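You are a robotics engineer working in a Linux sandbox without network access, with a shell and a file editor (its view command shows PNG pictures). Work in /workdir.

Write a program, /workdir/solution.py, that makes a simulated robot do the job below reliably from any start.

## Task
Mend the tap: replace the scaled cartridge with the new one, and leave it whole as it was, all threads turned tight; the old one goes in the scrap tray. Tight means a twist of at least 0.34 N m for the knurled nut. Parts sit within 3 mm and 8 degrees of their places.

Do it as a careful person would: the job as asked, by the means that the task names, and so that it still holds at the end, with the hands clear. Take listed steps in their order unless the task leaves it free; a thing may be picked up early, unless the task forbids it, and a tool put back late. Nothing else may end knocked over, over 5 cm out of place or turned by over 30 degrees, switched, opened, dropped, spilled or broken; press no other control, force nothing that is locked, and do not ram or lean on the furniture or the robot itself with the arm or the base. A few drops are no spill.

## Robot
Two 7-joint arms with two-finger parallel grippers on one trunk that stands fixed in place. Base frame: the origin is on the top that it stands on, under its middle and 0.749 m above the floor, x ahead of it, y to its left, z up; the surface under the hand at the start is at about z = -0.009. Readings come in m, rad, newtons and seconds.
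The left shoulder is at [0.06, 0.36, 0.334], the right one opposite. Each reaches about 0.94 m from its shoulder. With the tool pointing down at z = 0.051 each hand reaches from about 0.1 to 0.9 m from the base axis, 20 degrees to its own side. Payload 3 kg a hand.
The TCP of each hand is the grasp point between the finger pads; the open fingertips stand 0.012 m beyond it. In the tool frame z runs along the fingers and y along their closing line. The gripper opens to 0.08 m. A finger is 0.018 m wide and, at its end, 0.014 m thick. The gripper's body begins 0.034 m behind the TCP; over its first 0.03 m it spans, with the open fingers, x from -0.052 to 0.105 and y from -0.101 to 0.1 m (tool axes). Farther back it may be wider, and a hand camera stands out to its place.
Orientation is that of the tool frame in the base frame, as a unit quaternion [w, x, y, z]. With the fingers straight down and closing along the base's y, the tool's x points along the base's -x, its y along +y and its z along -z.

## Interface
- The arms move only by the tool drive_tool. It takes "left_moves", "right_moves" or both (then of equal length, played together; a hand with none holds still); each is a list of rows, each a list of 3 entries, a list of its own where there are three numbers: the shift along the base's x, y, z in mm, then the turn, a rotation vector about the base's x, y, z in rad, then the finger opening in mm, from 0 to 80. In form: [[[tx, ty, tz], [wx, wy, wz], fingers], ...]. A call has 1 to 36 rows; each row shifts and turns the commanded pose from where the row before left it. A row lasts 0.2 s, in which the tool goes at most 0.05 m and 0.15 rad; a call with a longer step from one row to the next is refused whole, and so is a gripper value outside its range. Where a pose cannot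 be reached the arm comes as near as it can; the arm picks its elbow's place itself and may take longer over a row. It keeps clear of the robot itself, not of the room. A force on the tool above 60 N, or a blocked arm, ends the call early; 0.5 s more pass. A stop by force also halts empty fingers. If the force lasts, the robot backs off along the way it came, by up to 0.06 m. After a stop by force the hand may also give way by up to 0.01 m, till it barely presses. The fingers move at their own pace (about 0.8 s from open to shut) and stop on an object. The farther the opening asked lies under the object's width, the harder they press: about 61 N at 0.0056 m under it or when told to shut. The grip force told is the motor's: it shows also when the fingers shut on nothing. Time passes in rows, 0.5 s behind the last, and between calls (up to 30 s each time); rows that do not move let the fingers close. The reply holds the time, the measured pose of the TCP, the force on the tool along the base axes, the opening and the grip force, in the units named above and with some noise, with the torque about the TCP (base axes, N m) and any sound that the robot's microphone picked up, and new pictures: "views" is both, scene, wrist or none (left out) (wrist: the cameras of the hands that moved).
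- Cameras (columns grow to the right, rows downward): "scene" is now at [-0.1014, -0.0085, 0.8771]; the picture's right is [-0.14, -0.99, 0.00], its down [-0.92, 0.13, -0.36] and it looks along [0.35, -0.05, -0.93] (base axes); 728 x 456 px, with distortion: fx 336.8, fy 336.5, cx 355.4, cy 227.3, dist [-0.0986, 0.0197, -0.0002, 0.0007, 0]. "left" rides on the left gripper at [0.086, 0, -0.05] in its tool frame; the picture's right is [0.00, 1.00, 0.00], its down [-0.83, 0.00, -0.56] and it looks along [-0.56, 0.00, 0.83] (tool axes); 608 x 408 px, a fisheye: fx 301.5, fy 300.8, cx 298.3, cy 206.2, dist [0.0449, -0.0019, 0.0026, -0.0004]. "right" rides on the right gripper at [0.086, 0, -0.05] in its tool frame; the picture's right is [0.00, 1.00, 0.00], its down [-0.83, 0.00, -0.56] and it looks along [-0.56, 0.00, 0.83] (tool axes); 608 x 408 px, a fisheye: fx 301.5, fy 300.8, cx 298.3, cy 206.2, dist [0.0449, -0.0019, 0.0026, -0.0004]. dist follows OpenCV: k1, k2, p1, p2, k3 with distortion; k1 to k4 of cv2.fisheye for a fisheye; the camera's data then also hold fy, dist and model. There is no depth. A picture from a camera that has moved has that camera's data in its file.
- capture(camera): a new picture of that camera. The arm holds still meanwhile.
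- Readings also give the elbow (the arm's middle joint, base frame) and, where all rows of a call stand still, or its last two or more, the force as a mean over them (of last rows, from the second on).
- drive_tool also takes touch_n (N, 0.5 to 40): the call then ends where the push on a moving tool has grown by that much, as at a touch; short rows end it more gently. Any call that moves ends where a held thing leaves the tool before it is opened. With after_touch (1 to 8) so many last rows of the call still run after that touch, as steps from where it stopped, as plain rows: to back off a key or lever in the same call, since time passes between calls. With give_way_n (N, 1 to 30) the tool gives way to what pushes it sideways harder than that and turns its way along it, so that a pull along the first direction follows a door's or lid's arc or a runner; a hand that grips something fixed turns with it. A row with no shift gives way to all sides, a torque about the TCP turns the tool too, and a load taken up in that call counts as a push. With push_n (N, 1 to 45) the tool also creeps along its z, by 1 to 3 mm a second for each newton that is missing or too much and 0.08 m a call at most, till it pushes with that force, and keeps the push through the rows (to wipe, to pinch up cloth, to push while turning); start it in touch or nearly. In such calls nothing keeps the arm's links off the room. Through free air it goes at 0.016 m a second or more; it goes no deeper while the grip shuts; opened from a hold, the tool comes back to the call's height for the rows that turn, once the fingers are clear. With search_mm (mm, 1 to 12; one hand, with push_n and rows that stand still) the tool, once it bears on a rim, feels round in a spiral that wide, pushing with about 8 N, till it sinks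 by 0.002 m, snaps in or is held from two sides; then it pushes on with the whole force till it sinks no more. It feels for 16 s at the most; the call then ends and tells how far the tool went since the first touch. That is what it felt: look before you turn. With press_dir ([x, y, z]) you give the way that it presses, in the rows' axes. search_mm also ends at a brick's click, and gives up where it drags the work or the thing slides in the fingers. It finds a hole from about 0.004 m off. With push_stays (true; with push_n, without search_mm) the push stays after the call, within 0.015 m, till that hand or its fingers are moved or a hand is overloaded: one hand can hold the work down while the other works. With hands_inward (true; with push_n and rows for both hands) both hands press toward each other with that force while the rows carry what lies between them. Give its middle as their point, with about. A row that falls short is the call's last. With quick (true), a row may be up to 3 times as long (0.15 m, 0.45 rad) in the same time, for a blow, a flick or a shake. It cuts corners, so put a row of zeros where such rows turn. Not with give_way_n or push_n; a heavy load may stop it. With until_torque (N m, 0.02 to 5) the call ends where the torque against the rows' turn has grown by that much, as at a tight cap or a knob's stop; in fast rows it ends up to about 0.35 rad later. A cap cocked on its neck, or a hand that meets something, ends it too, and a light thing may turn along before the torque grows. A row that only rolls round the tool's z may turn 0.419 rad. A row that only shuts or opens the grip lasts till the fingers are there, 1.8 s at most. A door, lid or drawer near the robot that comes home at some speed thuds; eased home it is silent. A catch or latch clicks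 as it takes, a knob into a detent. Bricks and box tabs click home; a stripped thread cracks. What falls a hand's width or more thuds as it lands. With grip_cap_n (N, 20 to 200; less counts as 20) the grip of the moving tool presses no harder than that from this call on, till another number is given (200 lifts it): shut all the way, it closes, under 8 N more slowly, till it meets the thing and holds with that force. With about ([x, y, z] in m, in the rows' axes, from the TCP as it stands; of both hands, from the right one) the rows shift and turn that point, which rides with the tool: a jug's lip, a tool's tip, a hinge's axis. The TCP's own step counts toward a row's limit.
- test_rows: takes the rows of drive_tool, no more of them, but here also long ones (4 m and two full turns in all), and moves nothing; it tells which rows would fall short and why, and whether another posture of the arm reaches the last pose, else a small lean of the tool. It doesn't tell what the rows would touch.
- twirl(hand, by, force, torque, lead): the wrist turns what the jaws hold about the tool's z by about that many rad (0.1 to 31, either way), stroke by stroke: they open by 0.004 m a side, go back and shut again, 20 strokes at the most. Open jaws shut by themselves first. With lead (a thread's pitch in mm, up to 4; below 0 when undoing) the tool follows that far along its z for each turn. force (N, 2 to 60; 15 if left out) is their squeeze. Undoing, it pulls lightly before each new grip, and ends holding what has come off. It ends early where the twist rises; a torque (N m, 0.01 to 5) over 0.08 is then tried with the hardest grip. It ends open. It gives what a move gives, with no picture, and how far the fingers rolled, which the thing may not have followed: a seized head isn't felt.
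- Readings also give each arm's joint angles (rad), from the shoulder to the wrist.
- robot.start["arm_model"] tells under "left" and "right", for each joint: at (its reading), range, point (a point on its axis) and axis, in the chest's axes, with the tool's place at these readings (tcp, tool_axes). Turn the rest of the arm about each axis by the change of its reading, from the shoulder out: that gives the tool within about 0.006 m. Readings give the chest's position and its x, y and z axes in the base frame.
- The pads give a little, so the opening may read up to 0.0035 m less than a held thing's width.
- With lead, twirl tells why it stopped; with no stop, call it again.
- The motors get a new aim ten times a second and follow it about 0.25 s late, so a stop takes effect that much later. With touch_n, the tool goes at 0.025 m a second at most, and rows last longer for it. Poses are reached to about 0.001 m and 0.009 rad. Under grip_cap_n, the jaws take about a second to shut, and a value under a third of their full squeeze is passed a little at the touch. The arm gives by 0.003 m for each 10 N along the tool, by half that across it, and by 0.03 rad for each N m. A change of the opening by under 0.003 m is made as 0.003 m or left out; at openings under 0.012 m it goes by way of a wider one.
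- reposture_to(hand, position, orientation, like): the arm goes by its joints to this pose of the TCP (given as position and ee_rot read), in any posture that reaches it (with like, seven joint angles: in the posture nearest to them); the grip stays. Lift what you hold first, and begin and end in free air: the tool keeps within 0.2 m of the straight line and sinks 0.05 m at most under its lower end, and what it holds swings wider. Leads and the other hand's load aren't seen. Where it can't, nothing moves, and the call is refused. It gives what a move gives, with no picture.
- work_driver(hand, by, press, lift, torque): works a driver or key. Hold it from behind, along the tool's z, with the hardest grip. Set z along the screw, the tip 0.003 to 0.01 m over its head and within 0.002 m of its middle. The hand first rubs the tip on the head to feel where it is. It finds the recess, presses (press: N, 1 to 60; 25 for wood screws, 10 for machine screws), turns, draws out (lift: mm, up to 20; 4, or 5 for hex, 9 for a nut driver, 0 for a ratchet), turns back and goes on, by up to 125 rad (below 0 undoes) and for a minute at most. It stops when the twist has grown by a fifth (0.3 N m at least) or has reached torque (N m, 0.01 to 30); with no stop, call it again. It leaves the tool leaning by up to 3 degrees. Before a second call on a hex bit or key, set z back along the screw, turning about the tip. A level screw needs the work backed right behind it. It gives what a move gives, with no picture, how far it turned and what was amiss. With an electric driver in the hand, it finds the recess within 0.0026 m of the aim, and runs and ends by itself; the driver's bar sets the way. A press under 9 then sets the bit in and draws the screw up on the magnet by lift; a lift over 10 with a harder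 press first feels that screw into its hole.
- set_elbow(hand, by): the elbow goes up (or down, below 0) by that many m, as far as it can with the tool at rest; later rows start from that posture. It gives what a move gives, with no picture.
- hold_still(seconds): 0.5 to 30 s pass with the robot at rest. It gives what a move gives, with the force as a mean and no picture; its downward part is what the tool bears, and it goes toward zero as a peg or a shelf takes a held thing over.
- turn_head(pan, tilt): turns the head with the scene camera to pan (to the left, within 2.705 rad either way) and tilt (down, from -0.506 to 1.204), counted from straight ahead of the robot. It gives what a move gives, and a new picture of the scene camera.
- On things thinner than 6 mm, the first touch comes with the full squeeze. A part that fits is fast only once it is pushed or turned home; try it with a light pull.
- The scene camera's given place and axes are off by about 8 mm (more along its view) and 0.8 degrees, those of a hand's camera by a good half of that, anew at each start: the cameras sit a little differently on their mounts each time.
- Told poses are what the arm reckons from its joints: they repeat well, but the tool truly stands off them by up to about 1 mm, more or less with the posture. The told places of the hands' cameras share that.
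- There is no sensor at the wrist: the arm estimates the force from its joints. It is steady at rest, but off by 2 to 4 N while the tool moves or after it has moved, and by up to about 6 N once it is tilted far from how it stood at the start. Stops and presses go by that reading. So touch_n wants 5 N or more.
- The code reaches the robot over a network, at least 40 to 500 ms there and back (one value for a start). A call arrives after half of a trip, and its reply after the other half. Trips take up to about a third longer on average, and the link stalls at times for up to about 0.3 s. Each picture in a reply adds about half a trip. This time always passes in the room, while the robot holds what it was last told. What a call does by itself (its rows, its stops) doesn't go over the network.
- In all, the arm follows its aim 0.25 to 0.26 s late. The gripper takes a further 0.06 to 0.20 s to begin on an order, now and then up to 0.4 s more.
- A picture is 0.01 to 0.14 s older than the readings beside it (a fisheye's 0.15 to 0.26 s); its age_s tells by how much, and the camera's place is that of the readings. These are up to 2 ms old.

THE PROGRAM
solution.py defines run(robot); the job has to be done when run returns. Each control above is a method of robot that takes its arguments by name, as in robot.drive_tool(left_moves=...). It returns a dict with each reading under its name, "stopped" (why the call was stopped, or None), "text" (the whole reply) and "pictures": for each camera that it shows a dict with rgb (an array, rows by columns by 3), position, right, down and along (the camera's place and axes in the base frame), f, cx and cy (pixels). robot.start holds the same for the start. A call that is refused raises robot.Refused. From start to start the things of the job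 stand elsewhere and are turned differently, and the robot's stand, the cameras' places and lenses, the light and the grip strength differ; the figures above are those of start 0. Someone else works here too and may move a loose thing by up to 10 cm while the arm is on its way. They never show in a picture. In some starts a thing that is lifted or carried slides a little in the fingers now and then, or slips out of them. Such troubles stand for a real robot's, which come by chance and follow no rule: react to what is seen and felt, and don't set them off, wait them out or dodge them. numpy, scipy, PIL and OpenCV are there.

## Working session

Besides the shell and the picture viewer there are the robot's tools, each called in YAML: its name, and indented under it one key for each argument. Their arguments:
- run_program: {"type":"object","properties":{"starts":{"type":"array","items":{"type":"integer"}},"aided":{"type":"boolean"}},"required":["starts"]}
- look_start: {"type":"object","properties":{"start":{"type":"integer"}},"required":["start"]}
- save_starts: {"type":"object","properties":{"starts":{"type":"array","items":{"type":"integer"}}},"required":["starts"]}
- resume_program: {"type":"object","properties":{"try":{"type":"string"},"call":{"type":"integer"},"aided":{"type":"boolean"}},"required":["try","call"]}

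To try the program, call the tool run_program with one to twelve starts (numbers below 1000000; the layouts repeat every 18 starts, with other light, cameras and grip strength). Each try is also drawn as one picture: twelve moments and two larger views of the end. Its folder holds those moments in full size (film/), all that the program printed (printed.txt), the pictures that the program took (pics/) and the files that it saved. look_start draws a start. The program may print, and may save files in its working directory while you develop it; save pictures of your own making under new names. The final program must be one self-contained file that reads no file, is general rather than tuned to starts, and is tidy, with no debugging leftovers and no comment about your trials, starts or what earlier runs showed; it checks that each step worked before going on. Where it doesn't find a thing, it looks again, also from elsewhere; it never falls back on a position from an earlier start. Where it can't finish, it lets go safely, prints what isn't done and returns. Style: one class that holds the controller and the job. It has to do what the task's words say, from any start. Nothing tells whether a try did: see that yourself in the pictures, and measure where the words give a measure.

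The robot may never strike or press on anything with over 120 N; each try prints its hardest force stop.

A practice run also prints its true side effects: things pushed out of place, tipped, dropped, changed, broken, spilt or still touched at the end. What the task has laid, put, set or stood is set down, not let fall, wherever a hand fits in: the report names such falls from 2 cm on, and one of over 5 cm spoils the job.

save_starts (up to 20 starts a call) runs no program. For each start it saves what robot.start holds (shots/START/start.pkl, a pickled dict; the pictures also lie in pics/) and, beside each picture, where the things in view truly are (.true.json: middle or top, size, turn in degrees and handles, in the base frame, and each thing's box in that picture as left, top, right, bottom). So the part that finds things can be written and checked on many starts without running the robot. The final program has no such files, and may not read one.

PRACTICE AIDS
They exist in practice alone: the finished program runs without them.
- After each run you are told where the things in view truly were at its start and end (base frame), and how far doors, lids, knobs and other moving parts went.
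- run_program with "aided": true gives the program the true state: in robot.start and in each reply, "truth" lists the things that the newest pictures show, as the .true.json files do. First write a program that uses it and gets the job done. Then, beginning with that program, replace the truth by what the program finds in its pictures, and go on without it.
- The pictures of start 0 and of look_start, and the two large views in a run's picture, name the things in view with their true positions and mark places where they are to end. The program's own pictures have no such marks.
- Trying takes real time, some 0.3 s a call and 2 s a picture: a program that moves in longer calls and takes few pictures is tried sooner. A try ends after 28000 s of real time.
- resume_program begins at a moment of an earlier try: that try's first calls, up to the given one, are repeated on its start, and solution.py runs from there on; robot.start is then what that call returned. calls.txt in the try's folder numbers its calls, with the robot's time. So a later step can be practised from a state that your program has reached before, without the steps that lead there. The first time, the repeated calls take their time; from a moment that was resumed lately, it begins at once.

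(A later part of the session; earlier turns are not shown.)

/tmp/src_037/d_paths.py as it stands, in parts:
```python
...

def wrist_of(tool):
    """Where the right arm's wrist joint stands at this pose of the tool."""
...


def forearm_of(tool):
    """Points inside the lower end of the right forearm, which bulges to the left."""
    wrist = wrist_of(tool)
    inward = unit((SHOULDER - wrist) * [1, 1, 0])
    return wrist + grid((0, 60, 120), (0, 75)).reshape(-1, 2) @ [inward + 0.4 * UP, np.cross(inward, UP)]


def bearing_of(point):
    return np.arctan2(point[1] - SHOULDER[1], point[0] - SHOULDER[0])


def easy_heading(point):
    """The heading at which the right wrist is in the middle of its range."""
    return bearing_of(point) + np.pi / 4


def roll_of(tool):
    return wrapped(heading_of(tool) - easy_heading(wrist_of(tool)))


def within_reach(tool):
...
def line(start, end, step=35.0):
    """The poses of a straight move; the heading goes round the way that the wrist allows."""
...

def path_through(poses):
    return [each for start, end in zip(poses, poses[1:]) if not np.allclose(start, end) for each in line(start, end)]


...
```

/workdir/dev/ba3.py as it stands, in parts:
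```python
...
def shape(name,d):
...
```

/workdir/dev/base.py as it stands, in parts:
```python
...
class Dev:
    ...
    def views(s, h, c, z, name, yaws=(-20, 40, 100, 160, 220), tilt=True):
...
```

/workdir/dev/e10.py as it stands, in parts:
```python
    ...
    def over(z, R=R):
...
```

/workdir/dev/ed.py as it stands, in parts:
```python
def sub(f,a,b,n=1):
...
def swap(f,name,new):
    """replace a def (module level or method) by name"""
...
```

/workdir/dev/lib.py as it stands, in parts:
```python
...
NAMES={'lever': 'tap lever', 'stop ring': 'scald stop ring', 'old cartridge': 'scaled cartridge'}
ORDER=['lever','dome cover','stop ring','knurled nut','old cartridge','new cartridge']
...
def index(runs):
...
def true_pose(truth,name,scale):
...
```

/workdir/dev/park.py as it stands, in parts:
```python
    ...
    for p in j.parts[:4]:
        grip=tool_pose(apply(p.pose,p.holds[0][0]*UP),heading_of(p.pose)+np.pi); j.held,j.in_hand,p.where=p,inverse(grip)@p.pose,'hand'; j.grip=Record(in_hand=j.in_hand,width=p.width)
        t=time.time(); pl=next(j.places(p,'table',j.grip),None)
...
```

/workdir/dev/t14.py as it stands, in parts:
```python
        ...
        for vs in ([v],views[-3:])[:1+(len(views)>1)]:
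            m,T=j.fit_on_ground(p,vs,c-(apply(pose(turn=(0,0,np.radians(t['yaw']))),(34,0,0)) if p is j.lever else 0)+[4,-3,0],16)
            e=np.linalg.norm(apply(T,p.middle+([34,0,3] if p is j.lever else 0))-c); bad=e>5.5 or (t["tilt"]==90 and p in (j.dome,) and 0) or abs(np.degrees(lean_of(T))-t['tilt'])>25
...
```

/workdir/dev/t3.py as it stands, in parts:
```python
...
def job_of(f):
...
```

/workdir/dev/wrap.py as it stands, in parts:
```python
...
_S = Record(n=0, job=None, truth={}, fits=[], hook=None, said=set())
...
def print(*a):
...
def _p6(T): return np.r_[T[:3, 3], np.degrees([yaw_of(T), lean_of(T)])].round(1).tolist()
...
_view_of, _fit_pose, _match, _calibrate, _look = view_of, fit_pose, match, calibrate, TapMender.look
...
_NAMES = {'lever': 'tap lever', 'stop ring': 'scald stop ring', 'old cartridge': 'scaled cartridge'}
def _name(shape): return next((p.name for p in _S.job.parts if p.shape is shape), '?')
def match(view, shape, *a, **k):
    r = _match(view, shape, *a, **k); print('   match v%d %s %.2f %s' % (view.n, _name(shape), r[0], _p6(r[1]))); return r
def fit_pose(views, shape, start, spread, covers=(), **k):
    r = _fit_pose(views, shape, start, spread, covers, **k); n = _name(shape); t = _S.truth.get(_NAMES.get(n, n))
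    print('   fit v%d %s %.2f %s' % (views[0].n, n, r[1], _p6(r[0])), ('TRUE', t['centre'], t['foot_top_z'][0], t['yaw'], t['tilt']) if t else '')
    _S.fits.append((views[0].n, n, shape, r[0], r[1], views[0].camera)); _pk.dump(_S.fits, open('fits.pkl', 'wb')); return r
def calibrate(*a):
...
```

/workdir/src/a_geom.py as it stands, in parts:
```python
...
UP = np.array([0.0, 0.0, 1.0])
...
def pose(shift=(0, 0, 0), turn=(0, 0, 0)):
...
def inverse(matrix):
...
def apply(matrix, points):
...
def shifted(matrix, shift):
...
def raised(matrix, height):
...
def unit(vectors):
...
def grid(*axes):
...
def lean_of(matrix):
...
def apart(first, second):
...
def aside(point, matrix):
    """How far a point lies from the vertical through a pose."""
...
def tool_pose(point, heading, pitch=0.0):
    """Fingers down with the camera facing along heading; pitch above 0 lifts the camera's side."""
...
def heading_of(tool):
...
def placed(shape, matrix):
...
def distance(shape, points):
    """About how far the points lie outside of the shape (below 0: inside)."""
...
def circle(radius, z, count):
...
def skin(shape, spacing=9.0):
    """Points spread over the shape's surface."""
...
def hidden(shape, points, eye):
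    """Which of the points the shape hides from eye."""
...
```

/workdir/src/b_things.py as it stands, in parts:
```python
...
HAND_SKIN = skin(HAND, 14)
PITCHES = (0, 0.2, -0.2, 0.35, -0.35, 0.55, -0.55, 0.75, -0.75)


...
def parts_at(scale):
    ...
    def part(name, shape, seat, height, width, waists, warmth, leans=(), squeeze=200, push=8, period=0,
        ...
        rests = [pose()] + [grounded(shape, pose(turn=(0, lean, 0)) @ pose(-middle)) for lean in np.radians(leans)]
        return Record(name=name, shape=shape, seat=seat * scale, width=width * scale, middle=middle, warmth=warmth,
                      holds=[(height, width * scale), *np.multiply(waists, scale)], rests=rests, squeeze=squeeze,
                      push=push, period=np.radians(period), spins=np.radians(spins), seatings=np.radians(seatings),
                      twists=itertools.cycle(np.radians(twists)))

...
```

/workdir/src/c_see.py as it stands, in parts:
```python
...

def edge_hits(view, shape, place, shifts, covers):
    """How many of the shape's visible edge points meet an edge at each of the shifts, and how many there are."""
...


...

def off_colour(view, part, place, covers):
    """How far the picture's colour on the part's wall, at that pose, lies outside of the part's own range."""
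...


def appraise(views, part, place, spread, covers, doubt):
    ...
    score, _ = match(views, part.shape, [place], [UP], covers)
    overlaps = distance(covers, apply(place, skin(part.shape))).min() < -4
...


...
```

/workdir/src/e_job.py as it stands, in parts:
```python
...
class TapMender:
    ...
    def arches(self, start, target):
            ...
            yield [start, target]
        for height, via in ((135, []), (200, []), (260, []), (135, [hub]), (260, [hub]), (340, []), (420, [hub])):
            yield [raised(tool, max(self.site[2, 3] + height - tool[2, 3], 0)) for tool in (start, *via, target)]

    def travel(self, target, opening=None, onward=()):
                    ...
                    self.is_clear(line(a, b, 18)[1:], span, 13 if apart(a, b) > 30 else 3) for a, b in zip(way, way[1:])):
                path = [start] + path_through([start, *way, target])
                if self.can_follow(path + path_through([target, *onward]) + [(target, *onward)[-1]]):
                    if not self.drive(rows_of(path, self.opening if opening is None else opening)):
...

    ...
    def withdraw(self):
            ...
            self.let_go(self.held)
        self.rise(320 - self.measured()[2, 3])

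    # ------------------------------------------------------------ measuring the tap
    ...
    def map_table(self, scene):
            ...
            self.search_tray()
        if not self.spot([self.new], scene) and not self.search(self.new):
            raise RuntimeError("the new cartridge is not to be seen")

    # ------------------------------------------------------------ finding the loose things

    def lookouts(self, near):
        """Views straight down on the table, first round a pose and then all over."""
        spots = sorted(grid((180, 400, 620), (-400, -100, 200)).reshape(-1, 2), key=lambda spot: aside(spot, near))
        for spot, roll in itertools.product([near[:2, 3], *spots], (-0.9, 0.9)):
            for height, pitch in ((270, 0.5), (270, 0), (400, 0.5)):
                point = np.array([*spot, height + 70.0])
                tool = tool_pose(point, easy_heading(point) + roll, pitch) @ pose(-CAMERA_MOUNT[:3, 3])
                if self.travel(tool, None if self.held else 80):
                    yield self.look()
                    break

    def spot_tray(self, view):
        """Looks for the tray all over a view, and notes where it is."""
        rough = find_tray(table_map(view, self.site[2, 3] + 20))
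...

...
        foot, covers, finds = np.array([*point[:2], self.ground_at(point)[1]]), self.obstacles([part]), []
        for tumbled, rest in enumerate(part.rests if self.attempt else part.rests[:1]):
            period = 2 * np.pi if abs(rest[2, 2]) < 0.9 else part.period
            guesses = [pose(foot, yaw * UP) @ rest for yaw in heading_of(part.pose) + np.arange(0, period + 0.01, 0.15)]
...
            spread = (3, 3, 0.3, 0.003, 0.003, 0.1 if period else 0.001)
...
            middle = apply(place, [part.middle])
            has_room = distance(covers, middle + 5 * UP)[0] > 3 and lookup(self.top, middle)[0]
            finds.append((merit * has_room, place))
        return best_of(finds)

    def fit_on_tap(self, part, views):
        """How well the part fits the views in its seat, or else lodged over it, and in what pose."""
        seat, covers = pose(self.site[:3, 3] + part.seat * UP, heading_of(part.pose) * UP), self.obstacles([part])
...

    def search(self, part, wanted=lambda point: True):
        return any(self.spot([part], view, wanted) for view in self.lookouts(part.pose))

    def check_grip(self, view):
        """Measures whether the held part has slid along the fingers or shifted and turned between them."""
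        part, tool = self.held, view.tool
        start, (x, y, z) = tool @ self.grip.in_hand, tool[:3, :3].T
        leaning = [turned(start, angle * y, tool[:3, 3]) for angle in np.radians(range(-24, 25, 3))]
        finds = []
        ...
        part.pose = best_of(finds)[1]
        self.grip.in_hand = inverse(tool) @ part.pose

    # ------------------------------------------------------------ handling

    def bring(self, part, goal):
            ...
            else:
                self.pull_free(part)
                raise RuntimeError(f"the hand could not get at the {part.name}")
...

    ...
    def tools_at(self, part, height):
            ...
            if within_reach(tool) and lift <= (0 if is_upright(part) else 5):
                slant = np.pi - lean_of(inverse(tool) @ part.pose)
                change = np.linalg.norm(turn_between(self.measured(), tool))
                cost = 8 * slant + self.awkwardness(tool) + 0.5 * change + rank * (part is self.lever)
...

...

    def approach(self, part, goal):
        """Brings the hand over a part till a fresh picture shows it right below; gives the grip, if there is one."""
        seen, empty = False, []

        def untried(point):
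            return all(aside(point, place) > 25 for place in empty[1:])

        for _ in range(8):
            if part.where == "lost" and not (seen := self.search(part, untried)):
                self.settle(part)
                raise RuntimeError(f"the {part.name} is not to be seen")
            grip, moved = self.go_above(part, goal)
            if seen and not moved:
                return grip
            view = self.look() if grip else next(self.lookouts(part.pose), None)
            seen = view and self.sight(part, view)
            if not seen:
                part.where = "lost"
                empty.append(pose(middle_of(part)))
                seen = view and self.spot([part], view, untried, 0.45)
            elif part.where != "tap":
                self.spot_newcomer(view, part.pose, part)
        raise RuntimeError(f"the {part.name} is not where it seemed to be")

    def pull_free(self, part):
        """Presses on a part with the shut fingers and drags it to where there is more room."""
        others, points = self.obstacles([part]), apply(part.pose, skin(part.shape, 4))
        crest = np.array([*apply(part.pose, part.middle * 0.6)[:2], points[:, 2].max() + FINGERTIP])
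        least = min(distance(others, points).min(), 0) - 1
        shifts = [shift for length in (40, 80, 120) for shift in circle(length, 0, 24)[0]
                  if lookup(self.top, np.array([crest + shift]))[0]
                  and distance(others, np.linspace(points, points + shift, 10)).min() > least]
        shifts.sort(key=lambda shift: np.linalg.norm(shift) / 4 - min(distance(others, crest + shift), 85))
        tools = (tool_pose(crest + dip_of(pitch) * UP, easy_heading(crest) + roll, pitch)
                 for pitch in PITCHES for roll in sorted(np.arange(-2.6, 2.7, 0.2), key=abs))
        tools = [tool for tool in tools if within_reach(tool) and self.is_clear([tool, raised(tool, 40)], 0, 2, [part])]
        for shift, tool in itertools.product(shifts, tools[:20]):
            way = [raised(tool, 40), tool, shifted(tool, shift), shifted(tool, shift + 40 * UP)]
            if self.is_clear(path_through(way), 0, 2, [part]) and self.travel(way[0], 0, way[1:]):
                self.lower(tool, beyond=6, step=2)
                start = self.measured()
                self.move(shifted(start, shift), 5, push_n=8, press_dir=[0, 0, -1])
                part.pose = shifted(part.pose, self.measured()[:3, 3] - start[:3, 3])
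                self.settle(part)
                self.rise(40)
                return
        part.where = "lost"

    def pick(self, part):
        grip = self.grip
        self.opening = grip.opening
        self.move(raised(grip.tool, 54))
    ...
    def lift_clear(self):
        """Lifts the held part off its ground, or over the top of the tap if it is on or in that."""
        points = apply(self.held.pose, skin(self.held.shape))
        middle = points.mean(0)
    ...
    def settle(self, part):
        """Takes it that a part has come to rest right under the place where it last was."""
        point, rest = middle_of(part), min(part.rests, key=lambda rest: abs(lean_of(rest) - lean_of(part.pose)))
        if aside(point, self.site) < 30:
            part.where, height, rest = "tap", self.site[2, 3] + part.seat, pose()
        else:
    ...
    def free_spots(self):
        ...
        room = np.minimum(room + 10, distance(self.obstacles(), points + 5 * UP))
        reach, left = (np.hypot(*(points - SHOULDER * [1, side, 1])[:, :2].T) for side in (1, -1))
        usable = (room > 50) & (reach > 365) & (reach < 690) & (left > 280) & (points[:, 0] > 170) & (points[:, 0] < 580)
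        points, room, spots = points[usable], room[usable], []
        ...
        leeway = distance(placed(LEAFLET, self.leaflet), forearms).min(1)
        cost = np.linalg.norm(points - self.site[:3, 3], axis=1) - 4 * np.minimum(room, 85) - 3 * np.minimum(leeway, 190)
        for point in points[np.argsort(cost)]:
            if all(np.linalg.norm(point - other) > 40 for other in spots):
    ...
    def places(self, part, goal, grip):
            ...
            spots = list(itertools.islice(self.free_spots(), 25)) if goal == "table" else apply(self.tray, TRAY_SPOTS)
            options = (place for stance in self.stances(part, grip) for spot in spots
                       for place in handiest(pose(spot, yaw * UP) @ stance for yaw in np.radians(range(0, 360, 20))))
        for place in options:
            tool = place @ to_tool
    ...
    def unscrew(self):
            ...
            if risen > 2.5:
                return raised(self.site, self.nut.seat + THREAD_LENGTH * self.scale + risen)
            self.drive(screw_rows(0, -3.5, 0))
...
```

```bash
cd /workdir && cat > /tmp/e3.py <<'E'
exec(open('dev/ed.py').read())
C='src/c_see.py'; J='src/e_job.py'; P='src/d_paths.py'; B='src/b_things.py'
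swap(C,'edge_hits','''
def edge_layers(view, place, points, tangents):
    """Pixels of edge points that are given in the frame of a pose, and the edge map that goes with each."""
    matrix = inverse(view.camera) @ place
    pixels, normals = traced(view, apply(matrix, points), tangents @ matrix[:3, :3].T)
    return pixels, np.rint(np.arctan2(normals[:, 1], normals[:, 0]) * 12 / np.pi).astype(int)


def edge_strength(view, pixels, layers):
    columns, rows = np.moveaxis(np.clip(np.rint(pixels).astype(int), 0, np.array(view.usable.shape[::-1]) - 1), -1, 0)
    return edge_maps(view)[layers % 12, rows, columns]


def edge_hits(view, shape, place, shifts, covers):
    """How many of the shape's edge points meet an edge at each of the shifts, and how many show apart."""
    points, tangents = visible_edges(view, shape, place, covers)
    if len(points) < 20:
        return np.zeros(len(shifts)), 0
    pixels, layers = edge_layers(view, place, points, tangents)
    slopes = pixels_of(view, apply(place, points) + np.eye(3)[:, None]) - pixels
    shares = 1 / KDTree(pixels).query_ball_point(pixels, 1.2 * view.lens["f"] / apart(view.camera, place), return_length=True)
    return edge_strength(view, pixels + np.tensordot(shifts, slopes, 1), layers) @ shares, shares.sum()
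''')
swap(C,'off_colour','''
def wall_merit(view, part, place, covers):
    """What the part's wall adds to the merit of a pose: streaks along its axis count for it, a wrong colour against."""
    points = skin(part.shape[:2], 6)
    there, points = apply(place, points), points * [0.85, 0.85, 1]
    seen = sample(view.usable, pixels_of(view, there)) > 0.9
    seen &= ~hidden(placed(part.shape, place) + covers, there, view.camera[:3, 3])
    if not seen.any():
        return 0
    pixels, layers = edge_layers(view, place, points[seen], UP)
    streaks = np.mean(edge_strength(view, pixels, layers) - edge_strength(view, pixels, layers + 6))
    warmth = np.median(sample(view.tones, pixels) @ [0, 1, -1])
    return 0.3 * streaks - min(abs(warmth - np.clip(warmth, *part.warmth)), 0.25)
''')
sub(C,'''    return (score + support) / 2 - off_colour(views[-1], part, place, covers) - doubt * (1 + overlaps), place''','''    wall = np.mean([wall_merit(view, part, place, covers) for view in views])
    return (score + support) / 2 + wall - doubt * (1 + overlaps), place''')
E
python3 /tmp/e3.py
(python3 dev/t14.py 037_start{1,2} > /tmp/a.txt &  python3 dev/t14.py 037_start6 > /tmp/b.txt; wait); cat /tmp/a.txt /tmp/b.txt | grep "dome  t 90" | sed 's/dome  t 90//; s/ s0\.[0-9]*//g'; cat dev/t12.py
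```

```text
1 020  d397  ok m0.50 e2 l90 f120
1 026  d344 BAD m0.31 e7 l0 f-91 |  ok m0.56 e1 l90 f122
1 027  d122  ok m0.37 e3 l90 f119 |  ok m0.52 e1 l90 f122
1 028  d158  ok m0.41 e2 l90 f122 |  ok m0.48 e1 l90 f122
1 033  d162 BAD m0.25 e6 l0 f139
1 034  d323 BAD m0.33 e13 l0 f139 | BAD m0.27 e6 l0 f139
1 035  d162 BAD m0.26 e8 l0 f140 | BAD m0.27 e6 l0 f140
1 036  d162 BAD m0.25 e8 l0 f55 | BAD m0.26 e8 l0 f55
1 052  d164  ok m0.45 e1 l90 f42
1 053  d164 BAD m0.35 e6 l0 f42 |  ok m0.45 e1 l90 f40
1 054  d145  ok m0.42 e1 l90 f40 |  ok m0.45 e1 l90 f40
1 055  d164 BAD m0.32 e6 l0 f40 |  ok m0.44 e1 l90 f40
1 064  d323  ok m0.32 e1 l90 f131
1 065  d162  ok m0.49 e1 l90 f39 |  ok m0.52 e1 l90 f39
1 066  d164 BAD m0.31 e6 l0 f39 |  ok m0.49 e1 l90 f39
1 067  d164  ok m0.27 e2 l90 f-50 |  ok m0.49 e1 l90 f39
1 069  d163  ok m0.51 e1 l90 f44
1 070  d164 BAD m0.34 e6 l0 f44 |  ok m0.48 e1 l90 f44
1 071  d144  ok m0.45 e1 l90 f43 |  ok m0.46 e1 l90 f44
1 072  d164  ok m0.40 e1 l90 f44 |  ok m0.45 e1 l90 f44
2 021  d170  ok m0.35 e2 l90 f141
2 022  d159  ok m0.38 e1 l90 f139 |  ok m0.37 e1 l90 f139
2 023  d170  ok m0.35 e2 l90 f140 |  ok m0.40 e0 l90 f140
2 024  d169  ok m0.36 e1 l90 f140 |  ok m0.41 e0 l90 f140
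2 097  d168  ok m0.44 e2 l90 f141
6 065  d248  ok m0.55 e1 l90 f-38
6 066  d334  ok m0.54 e1 l90 f-39 |  ok m0.59 e1 l90 f-38
6 067  d319 BAD m0.45 e11 l0 f-39
6 068  d319 BAD m0.42 e11 l0 f-39 | BAD m0.47 e11 l0 f-39
6 069  d145  ok m0.50 e1 l90 f-41 |  ok m0.53 e1 l90 f-41
6 070  d319 BAD m0.37 e13 l0 f-41
6 071  d319 BAD m0.40 e4 l180 f-41 | BAD m0.42 e13 l0 f-41
6 072  d158  ok m0.53 e1 l90 f-43 | BAD m0.32 e4 l0 f-43
6 073  d319 BAD m0.38 e3 l180 f-43
6 074  d324  ok m0.39 e3 l90 f-133 |  ok m0.39 e4 l90 f-132
6 075  d151  ok m0.21 e1 l90 f-135 |  ok m0.50 e1 l90 f-42
6 076  d178  ok m0.47 e1 l90 f-37
6 077  d320 BAD m0.37 e13 l0 f-45 |  ok m0.54 e1 l90 f-37
6 078  d163  ok m0.56 e1 l90 f-36 |  ok m0.52 e0 l90 f-36
6 079  d175  ok m0.44 e1 l90 f-43
6 080  d320 BAD m0.39 e7 l0 f-36 |  ok m0.49 e2 l90 f-43
6 081  d148  ok m0.40 e1 l90 f-44 |  ok m0.47 e1 l90 f-43
6 088  d173  ok m0.44 e1 l90 f-26
6 089  d319 BAD m0.43 e6 l0 f-53 |  ok m0.47 e1 l90 f-26
6 090  d162 BAD m0.29 e8 l90 f68 |  ok m0.47 e1 l90 f-25
6 091  d162  ok m0.30 e1 l90 f69 |  ok m0.41 e5 l90 f-23
6 094  d322 BAD m0.38 e7 l180 f69
6 095  d147  ok m0.50 e1 l90 f-21 |  ok m0.54 e1 l90 f-21
6 096  d134  ok m0.47 e1 l90 f-21 |  ok m0.55 e1 l90 f-21
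6 102  d163  ok m0.34 e2 l90 f-126
__name__='x'
exec(open('dev/t3.py').read())
import builtins
L=[]
def max(*a,**k):
    if k and isinstance(a[0],list): L[:]=a[0]
    return builtins.max(*a,**k)
R={}
for run in ['035_start19','035_start20','035_start24','035_start26','035_start32','033_start10','033_start15']:
    for f in files(run):
        w=who(f); d=pickle.load(open(f,'rb'))
        if not d['part'] or d['tool'] is None or w[-1] not in ('approach','leave'): continue
        j,v=job_of(f); p=j.parts[ORDER.index(d['part'])]
        if p.where!='tap': continue
        j.attempt=1; j.fit_on_tap(p,v); R.setdefault((p.name,'true'),[]).append([x[0] for x in L])
        i=ORDER.index(p.name); q=j.parts[3 if i==5 else i-1]
        if i and w[-1]=='approach': j.fit_on_tap(q,v); R.setdefault((q.name,'absent'),[]).append([x[0] for x in L])
for k in sorted(R):
    a=np.array(R[k]); print(k,len(a),'seat',np.percentile(a[:,0],[0,50,100]),'lodged',np.percentile(a[:,1],[50,100]),'tilted',np.percentile(a[:,2],[50,100]),'lead',np.percentile(a[:,0]-a[:,1:].max(1),[0,10,50]))
```

```bash
cd /workdir && cat > /tmp/e4.py <<'E'
exec(open('dev/ed.py').read())
C='src/c_see.py'; J='src/e_job.py'; P='src/d_paths.py'; B='src/b_things.py'
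swap(J,'fit_on_ground','''
    def fit_on_ground(self, part, views, point, reach):
        """How well the part fits the views when it rests within reach of the point, and in what pose."""
        foot, covers, finds = np.array([*point[:2], self.ground_at(point)[1]]), self.obstacles([part]), []
        for tumbled, rest in enumerate(part.rests if self.attempt else part.rests[:1]):
            period, sectors = (2 * np.pi, 5) if abs(rest[2, 2]) < 0.9 else (part.period, 1)
            for yaws in np.array_split(heading_of(part.pose) + np.arange(0, period + 0.01, 0.15), sectors):
                guesses = [pose(foot, yaw * UP) @ rest for yaw in yaws]
                _, place = match(views, part.shape, guesses, [(reach, 0, 0), (0, reach, 0)], covers)
                _, place = match(views, part.shape, [place], [(8, 0, 0), (0, 8, 0)], covers)
                spread = (3, 3, 0.3, 0.003, 0.003, 0.1 if period else 0.001)
                merit, place = appraise(views, part, place, spread, covers, 0.05 * bool(tumbled))
                middle = apply(place, [part.middle])
                has_room = distance(covers, middle + 5 * UP)[0] > 3 and lookup(self.top, middle)[0]
                finds.append((merit * has_room, place))
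        return best_of(finds)
''')
E
python3 /tmp/e4.py
time (python3 dev/t14.py 037_start{1,2} > /tmp/a.txt &  python3 dev/t14.py 037_start6 > /tmp/b.txt; wait); cat /tmp/a.txt /tmp/b.txt | grep "dome  t 90" | sed 's/dome  t 90//; s/ s0\.[0-9]*//g' | paste - -
```

```text
1 020  d397  ok m0.50 e2 l90 f120	1 026  d344  ok m0.58 e1 l90 f121 |  ok m0.56 e1 l90 f121
1 027  d122  ok m0.40 e2 l90 f120 |  ok m0.52 e1 l90 f123	1 028  d158  ok m0.41 e2 l90 f122 |  ok m0.48 e1 l90 f122
1 033  d162  ok m0.37 e3 l90 f139	1 034  d323  ok m0.50 e4 l90 f140 |  ok m0.42 e4 l90 f140
1 035  d162  ok m0.41 e2 l90 f140 |  ok m0.40 e3 l90 f140	1 036  d162  ok m0.45 e1 l90 f140 |  ok m0.48 e1 l90 f140
1 052  d164  ok m0.45 e1 l90 f42	1 053  d164  ok m0.40 e1 l90 f40 |  ok m0.45 e1 l90 f40
1 054  d145  ok m0.42 e1 l90 f40 |  ok m0.45 e1 l90 f40	1 055  d164  ok m0.40 e1 l90 f40 |  ok m0.45 e1 l90 f40
1 064  d323  ok m0.51 e1 l90 f38	1 065  d162  ok m0.49 e1 l90 f39 |  ok m0.52 e1 l90 f39
1 066  d164  ok m0.41 e1 l90 f39 |  ok m0.49 e1 l90 f39	1 067  d164  ok m0.37 e4 l90 f-143 |  ok m0.49 e1 l90 f39
1 069  d163  ok m0.51 e1 l90 f43	1 070  d164  ok m0.42 e1 l90 f44 |  ok m0.48 e1 l90 f44
1 071  d144  ok m0.45 e1 l90 f43 |  ok m0.46 e1 l90 f44	1 072  d164  ok m0.40 e1 l90 f44 |  ok m0.45 e1 l90 f44
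2 021  d170  ok m0.35 e2 l90 f141	2 022  d159  ok m0.38 e1 l90 f139 |  ok m0.37 e1 l90 f139
2 023  d170  ok m0.35 e2 l90 f140 |  ok m0.40 e0 l90 f140	2 024  d169  ok m0.36 e1 l90 f140 |  ok m0.41 e0 l90 f140
2 097  d168  ok m0.44 e2 l90 f141	6 065  d248  ok m0.55 e1 l90 f-38
6 066  d334  ok m0.54 e1 l90 f-39 |  ok m0.59 e1 l90 f-39	6 067  d319  ok m0.56 e2 l90 f-40
6 068  d319  ok m0.58 e1 l90 f-40 |  ok m0.58 e2 l90 f-40	6 069  d145  ok m0.50 e1 l90 f-41 |  ok m0.53 e1 l90 f-41
6 070  d319  ok m0.57 e2 l90 f-43	6 071  d319  ok m0.55 e2 l90 f-41 |  ok m0.59 e2 l90 f-41
6 072  d158  ok m0.53 e1 l90 f-43 |  ok m0.54 e2 l90 f-42	6 073  d319  ok m0.52 e1 l90 f-41
6 074  d324  ok m0.50 e1 l90 f-41 |  ok m0.53 e1 l90 f-43	6 075  d151  ok m0.50 e1 l90 f-44 |  ok m0.50 e1 l90 f-44
6 076  d178  ok m0.47 e1 l90 f-37	6 077  d320  ok m0.61 e1 l90 f-36 |  ok m0.54 e1 l90 f-37
6 078  d163  ok m0.57 e1 l90 f-36 |  ok m0.52 e0 l90 f-36	6 079  d175  ok m0.44 e1 l90 f-43
6 080  d320  ok m0.57 e1 l90 f-44 |  ok m0.50 e2 l90 f-43	6 081  d148  ok m0.40 e1 l90 f-44 |  ok m0.47 e1 l90 f-43
6 088  d173  ok m0.44 e1 l90 f-26	6 089  d319 BAD m0.55 e9 l90 f-25 |  ok m0.47 e1 l90 f-28
6 090  d162  ok m0.43 e1 l90 f-25 |  ok m0.47 e1 l90 f-25	6 091  d162  ok m0.47 e1 l90 f-25 |  ok m0.41 e5 l90 f-24
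6 094  d322  ok m0.52 e5 l90 f-23	6 095  d147  ok m0.50 e1 l90 f-21 |  ok m0.54 e1 l90 f-21
6 096  d134  ok m0.47 e1 l90 f-21 |  ok m0.55 e1 l90 f-21	6 102  d163  ok m0.40 e2 l90 f140
real	1m52.969s
user	3m13.361s
sys	0m0.436s
```

```bash
cd /workdir && cat > /tmp/e5.py <<'E'
exec(open('dev/ed.py').read())
C='src/c_see.py'; J='src/e_job.py'; P='src/d_paths.py'; B='src/b_things.py'
swap(P,'wrist_of','''
def forearm_of(tool):
    """Points inside the lower end of the right forearm, which bulges to the left; the first is the wrist joint."""
    axis = tool[:3, 2]
    flange = tool[:3, 3] - 207 * axis
    upward = unit(SHOULDER + 800 * UP - flange)
    left = unit(np.cross(axis, upward))
    left *= np.sign(left @ np.cross(upward, UP))
    return flange + 88 * np.cross(left, axis) + grid((0, 60, 120), (0, 75)).reshape(-1, 2) @ [upward, left]
@@@
''') if 0 else None
s=open(P).read(); a=s.index('def wrist_of'); b=s.index('def bearing_of')
s=s[:a]+'''def forearm_of(tool):
    """Points inside the lower end of the right forearm, which bulges to the left; the first is the wrist joint."""
    axis = tool[:3, 2]
    flange = tool[:3, 3] - 207 * axis
    upward = unit(SHOULDER + 800 * UP - flange)
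    left = unit(np.cross(axis, upward))
    left *= np.sign(left @ np.cross(upward, UP))
    return flange + 88 * np.cross(left, axis) + FOREARM @ [upward, left]


def wrist_of(tool):
    return forearm_of(tool)[0]


def reach_to(points):
    return np.linalg.norm((points - SHOULDER)[..., :2], axis=-1)


'''+s[b:]
s=s.replace('''def path_through(poses):
    return [each for start, end in zip(poses, poses[1:]) if not np.allclose(start, end) for each in line(start, end)]
''','''def path_through(poses, step=35.0):
    return [each for start, end in zip(poses, poses[1:]) if not np.allclose(start, end) for each in line(start, end, step)]


def stance(part, in_hand, lean=0.0):
    """The pose near the origin, nearest to that lean, in which the hand can hold the part on or just over the ground."""
    ups = TILTS[:, 2, :3]
    foot, hand = (apply(in_hand, part.skin) @ ups.T).min(0), (HAND_SKIN @ ups.T).min(0) - 5.5
    best = np.argmin(np.abs(np.arccos(np.clip(ups @ in_hand[:3, 2], -1, 1)) - lean) + np.pi * (foot - hand > 14))
    return raised(TILTS[best], -min(foot[best], hand[best])) @ in_hand
''')
open(P,'w').write(s)
sub(B,'''PITCHES = (0, 0.2, -0.2, 0.35, -0.35, 0.55, -0.55, 0.75, -0.75)
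''','''FOREARM = grid((0, 60, 120), (0, 75)).reshape(-1, 2)
PITCHES = (0, 0.2, -0.2, 0.35, -0.35, 0.55, -0.55, 0.75, -0.75)
TILTS = np.array([tool_pose((0, 0, 0), 0, step / 20) for step in range(-21, 22)])
''')
sub(B,'''        return Record(name=name, shape=shape, seat=seat * scale, width=width * scale, middle=middle, warmth=warmth,
                      holds=[(height, width * scale), *np.multiply(waists, scale)], rests=rests, squeeze=squeeze,
                      push=push, period=np.radians(period), spins=np.radians(spins), seatings=np.radians(seatings),
                      twists=itertools.cycle(np.radians(twists)))''','''        return Record(name=name, shape=shape, skin=skin(shape, 6), seat=seat * scale, width=width * scale,
                      middle=middle, warmth=warmth, holds=[(height, width * scale), *np.multiply(waists, scale)],
                      rests=rests, squeeze=squeeze, push=push, period=np.radians(period), spins=np.radians(spins),
                      seatings=np.radians(seatings), twists=itertools.cycle(np.radians(twists)))''')
sub(C,'apply(place, skin(part.shape))','apply(place, part.skin)')
sub(J,'''                path = [start] + path_through([start, *way, target])
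''','''                path = [start] + path_through([start, *way]) + path_through([way[-1], target], 18)
''')
sub(J,'''(260, [hub]), (340, []), (420, [hub])):''','''(260, [hub]), (340, []), (420, [hub]),
                            (0, [hub])):''')
sub(J,'''        self.rise(320 - self.measured()[2, 3])
''','''        if self.sightings and not self.travel(self.hub(340)):
            self.rise(60)
''')
swap(J,'lookouts','''
    def lookouts(self, near):
        """Views of the table, two of each spot from different sides: first round a pose and then all over."""
        spots = sorted(grid((180, 400, 620), (-400, -100, 200)).reshape(-1, 2), key=lambda spot: aside(spot, near))
        for spot in (near[:2, 3], *spots):
            point = np.array([*spot, 20.0])
            for roll in (-0.9, 0.9) if roll_of(self.measured()) > 0 else (0.9, -0.9):
                tools = (tool_pose(point, easy_heading(point) + roll, pitch) @ pose(-apply(CAMERA_MOUNT, span * UP))
                         for span, pitch in ((320, 0.35), (320, 0), (320, 0.7), (450, 0.5)))
                if any(self.travel(tool, None if self.held else 80) for tool in tools):
                    yield self.look()
        yield self.look()
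''')
swap(J,'search','''
    def search(self, part, wanted=lambda point: True):
        """Looks from one place after the other till a view shows the part, and gives that view."""
        for view in self.lookouts(part.pose):
            if self.spot([part], view, wanted):
                return view
        raise RuntimeError(f"the {part.name} is not to be seen")
''')
sub(J,'''        if not self.spot([self.new], scene) and not self.search(self.new):
            raise RuntimeError("the new cartridge is not to be seen")
''','''        if not self.spot([self.new], scene):
            self.search(self.new)
''')
swap(J,'approach','''
    def approach(self, part, goal):
        """Brings the hand over a part till a fresh picture shows it right below; gives the grip, if there is one."""
        views, empty = [], []

        def untried(point):
            return all(aside(point, place) > 25 for place in empty[1:])

        if part.where == "lost" and self.attempt % 3 == 2:
            part.where, part.pose = "tap", raised(self.site, part.seat)
        for _ in range(8):
            if part.where == "lost":
                views = [self.search(part, untried)]
            grip, moved = self.go_above(part, goal)
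            if not moved and len(views) >= (1 if grip else 2):
                return grip
            view = self.look() if grip else next(self.lookouts(part.pose))
            views = [*views[-2:], view]
            if not self.sight(part, views):
                part.where, views = "lost", [view]
                empty.append(pose(middle_of(part)))
                self.spot([part], view, untried, 0.45)
            elif part.where != "tap":
                self.spot_newcomer(view, part.pose, part)
        raise RuntimeError(f"the {part.name} is not where it seemed to be")
''')
swap(J,'pull_free','''
    def pull_free(self, part):
        """Presses on a part with the shut fingers and drags it to where the hand has more room."""
        others, points = self.obstacles([part]), apply(part.pose, part.skin)
        crest = np.array([*apply(part.pose, part.middle * 0.6)[:2], points[:, 2].max() + FINGERTIP])
        least = min(distance(others, points).min(), 0) - 1
        shifts = [shift for length in (40, 80, 120) for shift in circle(length, 0, 24)[0]
                  if lookup(self.top, np.array([crest + shift]))[0]
                  and distance(others, np.linspace(points, points + shift, 10)).min() > least]
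        shifts.sort(key=lambda shift: np.linalg.norm(shift) / 4 + abs(reach_to(crest + shift) - 500) / 2
                    - min(distance(others, crest + shift), 85))
        tools = (tool_pose(crest + dip_of(pitch) * UP, easy_heading(crest) + roll, pitch)
                 for pitch in PITCHES for roll in sorted(np.arange(-2.6, 2.7, 0.2), key=abs))
        tools = [tool for tool in tools if within_reach(tool) and self.is_clear([tool, raised(tool, 40)], 0, 2, [part])]
        for shift, tool in itertools.product(shifts, tools[:20]):
            way = [raised(tool, 40), tool, shifted(tool, shift), shifted(tool, shift + 120 * UP)]
            if self.is_clear(path_through(way), 0, 2, [part]) and self.travel(way[0], 0, way[1:]):
                part.where = "lost"
                if self.lower(tool, beyond=9, step=2) > -7:
                    start = self.measured()
                    self.move(shifted(start, shift), 4, push_n=8, press_dir=[0, 0, -1])
                    part.pose = shifted(part.pose, self.measured()[:3, 3] - start[:3, 3])
                    self.settle(part)
                self.rise(40)
                return
        part.where = "lost"
''')
sub(J,'''                slant = np.pi - lean_of(inverse(tool) @ part.pose)
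''','''                in_hand = inverse(tool) @ part.pose
                slant = np.pi - lean_of(in_hand) + 3 * lean_of(stance(part, in_hand))
''')
sub(J,'''        points = apply(self.held.pose, skin(self.held.shape))''','''        points = apply(self.held.pose, self.held.skin)''')
sub(J,'''        """Takes it that a part has come to rest right under the place where it last was."""''','''        """Takes it that a part has come to rest under the place where it last was: on the tap, or on the ground."""''')
sub(J,'''        if aside(point, self.site) < 30:
            part.where, height, rest''','''        if aside(point, self.site) < 70 and point[2] > self.site[2, 3] + 90:
            part.where, height, rest''')
swap(J,'stances','')
sub(J,'''            options = (place for stance in self.stances(part, grip) for spot in spots
                       for place in handiest(pose(spot, yaw * UP) @ stance for yaw in np.radians(range(0, 360, 20))))
''','''            rest = stance(part, grip.in_hand, 0 if grip.square or goal == "table" else np.pi / 2)
            options = (place for spot in spots
                       for place in handiest(pose(spot, yaw * UP) @ rest for yaw in np.radians(range(0, 360, 20))))
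''')
sub(J,'''        reach, left = (np.hypot(*(points - SHOULDER * [1, side, 1])[:, :2].T) for side in (1, -1))
''','''        reach, left = reach_to(points), reach_to(points * [1, -1, 1])
''')
sub(J,'''        cost = np.linalg.norm(points - self.site[:3, 3], axis=1) - 4 * np.minimum(room, 85) - 3 * np.minimum(leeway, 190)
''','''        cost = (np.linalg.norm(points - self.site[:3, 3], axis=1) + 0.6 * np.maximum(reach, 550)
                - 4 * np.minimum(room, 85) - 3 * np.minimum(leeway, 190))
''')
sub('dev/wrap.py','''def match(view, shape, *a, **k):
    r = _match(view, shape, *a, **k); print('   match v%d %s %.2f %s' % (view.n, _name(shape), r[0], _p6(r[1]))); return r
''','''def match(views, shape, *a, **k):
    r = _match(views, shape, *a, **k); print('   match v%d %s %.2f %s' % (views[-1].n, _name(shape), r[0], _p6(r[1]))); return r
def _spy(name):
    f = getattr(TapMender, name)
    def g(s, part, views, *a):
        r = f(s, part, views, *a); t = _S.truth.get(_NAMES.get(part.name, part.name))
        print('   SEE %s v%s %s %.2f %s l%.0f' % (name[7:], [v.n for v in views], part.name, r[0], apply(r[1], part.middle).round(1).tolist(), np.degrees(lean_of(r[1]))), ('TRUE', t['centre'], t['tilt']) if t else ''); return r
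    setattr(TapMender, name, g)
_spy('fit_on_tap'); _spy('fit_on_ground')
''')
sub('dev/wrap.py','''    _S.fits.append((views[0].n, n, shape, r[0], r[1], views[0].camera)); _pk.dump(_S.fits, open('fits.pkl', 'wb')); return r''','''    return r''')
sub('dev/wrap.py',"'   fit v%d %s %.2f %s' % (views[0].n","'   fit v%d %s %.2f %s' % (views[-1].n")
E
python3 dev/park.py go > /tmp/park0.txt; python3 /tmp/e5.py && sed -i "s/grep -v '   match\\\\|   test'/grep -v '   match\\\\|   test\\\\|   fit'/" dev/ctx.sh && cat dev/ctx.sh && python3 dev/park.py go > /tmp/park1.txt; paste -d'\n' /tmp/park0.txt /tmp/park1.txt | sed 's/, [0-9]\.[0-9])/)/g'
```

```text
#!/bin/bash
# ctx.sh run pattern before after
grep -v '   match\|   test\|   fit' /workdir/runs/$1/log.txt | grep -m${5:-1} -B$3 -A$4 "$2" | sed 's/the force on the tool changed by as much as was asked/touch/; s/(\[[^]]*\], \[\])//; s/pick>approach>/p>a>/' | cut -c1-200
0 [([428, -368], 122, 187), ([428, -256], 91, 143), ([540, -400], 95, 194), ([412, -480], 92, 268)] 13

1 [([316, 224], 84, 293), ([364, -80], 93, 304), ([412, 32], 75, 240), ([428, 112], 64, 226)] 39

2 [([380, -176], 78, 256), ([348, -96], 63, 269), ([428, -304], 84, 237), ([428, -416], 94, 255)] 12

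3 [([332, 256], 82, 196), ([396, -208], 93, 161), ([428, -368], 137, 192), ([524, -416], 90, 196)] 23

4 [([428, 48], 91, 263), ([332, 272], 65, 250), ([332, -32], 75, 362), ([412, 144], 63, 241)] 35

5 [([348, 256], 81, 184), ([396, -80], 67, 253), ([412, -192], 83, 258), ([428, -304], 95, 272)] 15

6 [([300, 208], 94, 237), ([332, 272], 51, 214), ([428, -368], 94, 209), ([412, -480], 97, 233)] 11

7 [([348, -112], 95, 259), ([316, 208], 64, 236), ([396, -176], 53, 231), ([428, -352], 95, 231)] 19

8 [([268, 160], 88, 312), ([396, 128], 88, 228), ([348, 240], 91, 274), ([380, -48], 52, 199)] 27

9 [([396, -208], 96, 184), ([428, -336], 85, 206), ([540, -384], 96, 189), ([428, -448], 86, 265)] 16

10 [([396, -96], 112, 292), ([332, 272], 85, 219), ([364, 176], 57, 202), ([428, -16], 58, 243)] 28

11 [([300, -64], 87, 250), ([412, -144], 82, 213), ([412, -256], 86, 236), ([508, -288], 84, 197)] 19

12 [([316, 192], 95, 204), ([364, 128], 53, 188), ([396, -128], 54, 231), ([332, 272], 60, 211)] 24

13 [([268, 160], 85, 268), ([364, 176], 74, 212), ([332, 272], 75, 235), ([428, -288], 85, 152)] 28

14 [([316, 224], 84, 327), ([428, 32], 76, 228), ([396, -80], 76, 220), ([396, 224], 57, 278)] 22

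15 [([332, 208], 83, 209), ([364, -576], 239, 194), ([428, -400], 82, 109), ([476, -592], 86, 164)] 9

16 [([332, 112], 83, 308), ([412, 32], 91, 249), ([412, -80], 72, 217), ([444, 144], 89, 243)] 33

17 [([284, 112], 86, 259), ([172, 96], 61, 350), ([332, 208], 85, 213), ([428, -416], 90, 186)] 32
Traceback (most recent call last):
  File "/workdir/dev/park.py", line 17, in <module>
    t=time.time(); pl=next(j.places(p,'table',j.grip),None)
                      ~~~~^^^^^^^^^^^^^^^^^^^^^^^^^^^^^^^^^
  File "/workdir/build/plain.py", line 1378, in places
    self.rise(40)
            ~^^^^
  File "/workdir/build/plain.py", line 1359, in free_spots
    if self.travel(raised(tool, height), onward=[tool]):
        ^^^^^^^^^^^^^^^^^^^^^^^^^^^^^^^^^^^^^^^^^^^^^^^^
ValueError: operands could not be broadcast together with shapes (252,) (5829,) 
```

```bash
cd /workdir && sed -i 's/0.6 \* np.maximum(reach, 550)/0.6 * np.maximum(reach_to(points), 550)/' src/e_job.py && ./mk dev/drop.py && python3 dev/park.py go | sed 's/, [0-9]\.[0-9])/)/g'; cat > dev/t16.py <<'E'
# normal sightings (upright, on table/tap) with attempt 0 and 1: merit and error
__name__='x'
exec(open('dev/t3.py').read())
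R={}
for run in sys.argv[1:]:
    for d in index([run]):
        if not d['part'] or d['tool'] is None or d['who'][-1] not in ('approach','leave'): continue
        t=d['truth'].get(NAMES.get(d['part'],d['part']))
        if not t or t['tilt']>4: continue
        j,v=job_of(d['f']); p=j.parts[ORDER.index(d['part'])]; T0=true_pose(d['truth'],p.name,j.scale)
        if apart(T0,p.pose)>14: continue
        row=[]
        for j.attempt in (0,1):
            m,T=j.fit_on_tap(p,[v]) if p.where=='tap' else j.fit_on_ground(p,[v],middle_of(p),16)
            row+=[m,apart(T,T0),np.degrees(lean_of(T))]
        R.setdefault((p.name,p.where=='tap'),[]).append(row)
for k in sorted(R):
    a=np.array(R[k]); print(k,len(a),'merit',np.percentile(a[:,0],[0,10,50]),'err',np.percentile(a[:,1],[50,100]),'att1 err',a[:,4].max().round(1),'lean',a[:,5].max().round())
E
(python3 dev/t16.py 035_start{19,20,21,22,24} > /tmp/a.txt & python3 dev/t16.py 035_start{25,26,32} 033_start{10,15} >/tmp/b.txt; wait); cat /tmp/a.txt /tmp/b.txt
```

```text
1560 build/plain.py
Still running in the background as job /tmp/bash_jobs.1000/5ec7ba4bbde3 (pid 8932).Traceback (most recent call last):
  File "/workdir/dev/park.py", line 17, in <module>
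    t=time.time(); pl=next(j.places(p,'table',j.grip),None)
                      ~~~~^^^^^^^^^^^^^^^^^^^^^^^^^^^^^^^^^
  File "/workdir/build/plain.py", line 1379, in places
    rest = stance(part, grip.in_hand, 0 if grip.square or goal == "table" else np.pi / 2)
                                           ^^^^^^^^^^^
AttributeError: 'types.SimpleNamespace' object has no attribute 'square'
```

```bash
cd /workdir && cat /tmp/a.txt /tmp/b.txt; sed -i 's/width=p.width)/width=p.width,square=True)/' dev/park.py; timeout 500 python3 dev/park.py go | sed 's/, [0-9]\.[0-9])/)/g'
```

```text
('dome cover', False) 16 merit [0.37 0.49 0.58] err [1.28 2.34] att1 err 2.3 lean 0.0
('dome cover', True) 15 merit [0.49 0.54 0.64] err [1.09 1.51] att1 err 1.5 lean 1.0
('knurled nut', False) 15 merit [0.72 0.72 0.73] err [0.75 1.26] att1 err 1.3 lean 0.0
('knurled nut', True) 15 merit [0.68 0.69 0.74] err [0.76 1.39] att1 err 1.4 lean 1.0
('lever', False) 15 merit [0.5  0.51 0.58] err [1.35 1.95] att1 err 2.0 lean 0.0
('lever', True) 15 merit [0.35 0.39 0.6 ] err [0.95 1.87] att1 err 1.9 lean 2.0
('new cartridge', False) 12 merit [0.54 0.6  0.65] err [0.58 1.46] att1 err 1.5 lean 0.0
('new cartridge', True) 10 merit [0.51 0.52 0.53] err [0.9  1.48] att1 err 1.5 lean 1.0
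('old cartridge', False) 10 merit [0.5  0.5  0.54] err [0.78 1.14] att1 err 1.1 lean 0.0
('old cartridge', True) 5 merit [0.47 0.48 0.53] err [1.04 1.52] att1 err 1.5 lean 1.0
('stop ring', False) 16 merit [0.54 0.56 0.7 ] err [0.87 1.39] att1 err 1.4 lean 0.0
('stop ring', True) 17 merit [0.43 0.49 0.65] err [0.85 1.39] att1 err 1.4 lean 2.0
('dome cover', False) 15 merit [0.41 0.49 0.54] err [0.95 2.62] att1 err 2.6 lean 0.0
('dome cover', True) 15 merit [0.52 0.53 0.58] err [0.93 1.9 ] att1 err 1.9 lean 1.0
('knurled nut', False) 16 merit [0.63 0.64 0.71] err [0.84 1.34] att1 err 1.3 lean 0.0
('knurled nut', True) 15 merit [0.62 0.64 0.73] err [0.7  1.65] att1 err 1.7 lean 2.0
('lever', False) 15 merit [0.42 0.44 0.56] err [1.57 3.58] att1 err 3.6 lean 0.0
('lever', True) 15 merit [0.31 0.38 0.56] err [0.98 1.72] att1 err 1.7 lean 2.0
('new cartridge', False) 19 merit [0.49 0.57 0.63] err [0.53 1.03] att1 err 1.0 lean 0.0
('new cartridge', True) 10 merit [0.48 0.51 0.53] err [0.98 2.44] att1 err 2.4 lean 1.0
('old cartridge', False) 13 merit [0.44 0.45 0.51] err [0.67 1.64] att1 err 1.6 lean 0.0
('old cartridge', True) 5 merit [0.42 0.45 0.5 ] err [1.42 1.79] att1 err 1.8 lean 1.0
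('stop ring', False) 15 merit [0.49 0.58 0.7 ] err [1.05 1.89] att1 err 1.9 lean 0.0
('stop ring', True) 16 merit [0.5  0.51 0.61] err [0.54 1.72] att1 err 1.7 lean 2.0
0 [([428, -368], 122, 187), ([428, -256], 91, 143), ([540, -400], 95, 194), ([412, -480], 92, 268)] 13
1 [([364, -80], 93, 294), ([316, 224], 84, 302), ([412, 32], 75, 240), ([412, 176], 75, 231)] 36
2 [([380, -176], 78, 256), ([348, -96], 63, 269), ([428, -304], 84, 237), ([428, -416], 94, 255)] 12
3 [([332, 256], 82, 196), ([396, -208], 93, 161), ([428, -368], 137, 192), ([524, -416], 90, 196)] 23
4 [([428, 48], 91, 263), ([332, -32], 75, 374), ([412, 144], 63, 233), ([332, 272], 65, 246)] 34
5 [([332, 224], 66, 204), ([396, -80], 67, 253), ([412, -192], 83, 258), ([428, -304], 95, 272)] 15
6 [([316, 192], 82, 228), ([332, 272], 61, 214), ([428, -368], 94, 209), ([412, -480], 97, 233)] 11
7 [([348, -112], 95, 259), ([316, 208], 64, 236), ([396, -176], 53, 231), ([428, -352], 95, 231)] 19
8 [([268, 160], 88, 312), ([396, 96], 78, 221), ([380, -48], 52, 190), ([364, 208], 85, 264)] 25
9 [([396, -208], 96, 184), ([428, -336], 85, 206), ([540, -384], 96, 189), ([428, -448], 86, 265)] 16
10 [([396, -96], 112, 292), ([364, 176], 57, 215), ([428, -16], 58, 234), ([332, 272], 74, 215)] 27
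11 [([300, -64], 87, 250), ([412, -144], 82, 213), ([412, -256], 86, 236), ([508, -288], 84, 197)] 19
12 [([300, 176], 78, 216), ([396, -128], 54, 244), ([412, -256], 78, 253), ([332, 272], 79, 211)] 21
13 [([268, 160], 85, 268), ([364, 144], 67, 208), ([332, 256], 90, 233), ([428, -288], 85, 152)] 29
14 [([316, 224], 84, 327), ([428, 32], 76, 228), ([396, -80], 76, 220), ([396, 224], 57, 278)] 22
15 [([332, 208], 83, 209), ([364, -576], 239, 194), ([428, -400], 82, 109), ([476, -592], 86, 164)] 10
16 [([332, 112], 83, 308), ([412, 32], 91, 249), ([412, -80], 72, 217), ([380, -176], 73, 236)] 39
17 [([284, 112], 86, 259), ([172, 96], 61, 350), ([332, 208], 85, 213), ([428, -416], 90, 186)] 32
```

```bash
cd /workdir && cat > dev/t17.py <<'E'
__name__='x'
exec(open('dev/t3.py').read())
R={}
for run in sys.argv[1:]:
    for d in index([run]):
        if d['part'] not in ('lever','dome cover') or d['tool'] is None or d['who'][-1] not in ('approach','leave'): continue
        t=d['truth'].get(NAMES.get(d['part'],d['part']))
        if not t or t['tilt']>4: continue
        j,v=job_of(d['f']); p=j.parts[ORDER.index(d['part'])]; T0=true_pose(d['truth'],p.name,j.scale)
        if apart(T0,p.pose)>14: continue
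        j.attempt=0; m,T=j.fit_on_tap(p,[v]) if p.where=='tap' else j.fit_on_ground(p,[v],middle_of(p),16); cov=j.obstacles([p])
        R.setdefault((p.name,p.where=='tap',apart(v.tool,T)>50),[]).append([m,match([v],p.shape,[T],[UP],cov)[0],wall_merit(v,p,T,cov),int(run.split('start')[1]),int(d['f'][-7:-4])])
for k in sorted(R):
    a=np.array(R[k]); print(k,len(a),'merit',np.percentile(a[:,0],[0,10,50]),'score',np.percentile(a[:,1],[0,50]),'wall',np.percentile(a[:,2],[0,50,100]),a[a[:,0].argmin(),3:])
E
(python3 dev/t17.py 035_start{19,20,21,22,24,23,31,34} > /tmp/a.txt & python3 dev/t17.py 035_start{25,26,32} 033_start{10,15} >/tmp/b.txt; wait) 2>&1 | tail -3; cat /tmp/a.txt /tmp/b.txt; ls -d runs/03[35]*
```

```text
             ~~~~~^^^^^^^
  File "<string>", line 42, in index
FileNotFoundError: [Errno 2] No such file or directory: '/workdir/runs/035_start34/index.pk'
('dome cover', False, np.False_) 5 merit [0.41 0.44 0.54] score [0.35 0.51] wall [-0.01  0.    0.01] [32. 14.]
('dome cover', False, np.True_) 10 merit [0.51 0.51 0.54] score [0.43 0.52] wall [-0.    0.01  0.02] [32. 15.]
('dome cover', True, np.False_) 5 merit [0.53 0.53 0.58] score [0.4  0.48] wall [0.01 0.01 0.03] [32. 58.]
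('dome cover', True, np.True_) 10 merit [0.52 0.55 0.62] score [0.43 0.55] wall [0.   0.02 0.03] [32. 11.]
('lever', False, np.False_) 5 merit [0.42 0.44 0.51] score [0.42 0.56] wall [-0.02 -0.01  0.01] [32.  9.]
('lever', False, np.True_) 10 merit [0.42 0.45 0.57] score [0.43 0.59] wall [-0.    0.01  0.02] [32. 60.]
('lever', True, np.False_) 5 merit [0.31 0.33 0.41] score [0.32 0.41] wall [-0.01 -0.01  0.01] [32. 63.]
('lever', True, np.True_) 10 merit [0.47 0.54 0.59] score [0.41 0.58] wall [-0.    0.01  0.02] [32. 64.]
runs/033_start10
runs/033_start11
runs/033_start12
runs/033_start15
runs/033_start16
runs/033_start6
runs/033_start9
runs/035_start19
runs/035_start20
runs/035_start21
runs/035_start22
runs/035_start23
runs/035_start24
runs/035_start25
runs/035_start26
runs/035_start29
runs/035_start31
runs/035_start32
runs/035_start35
```

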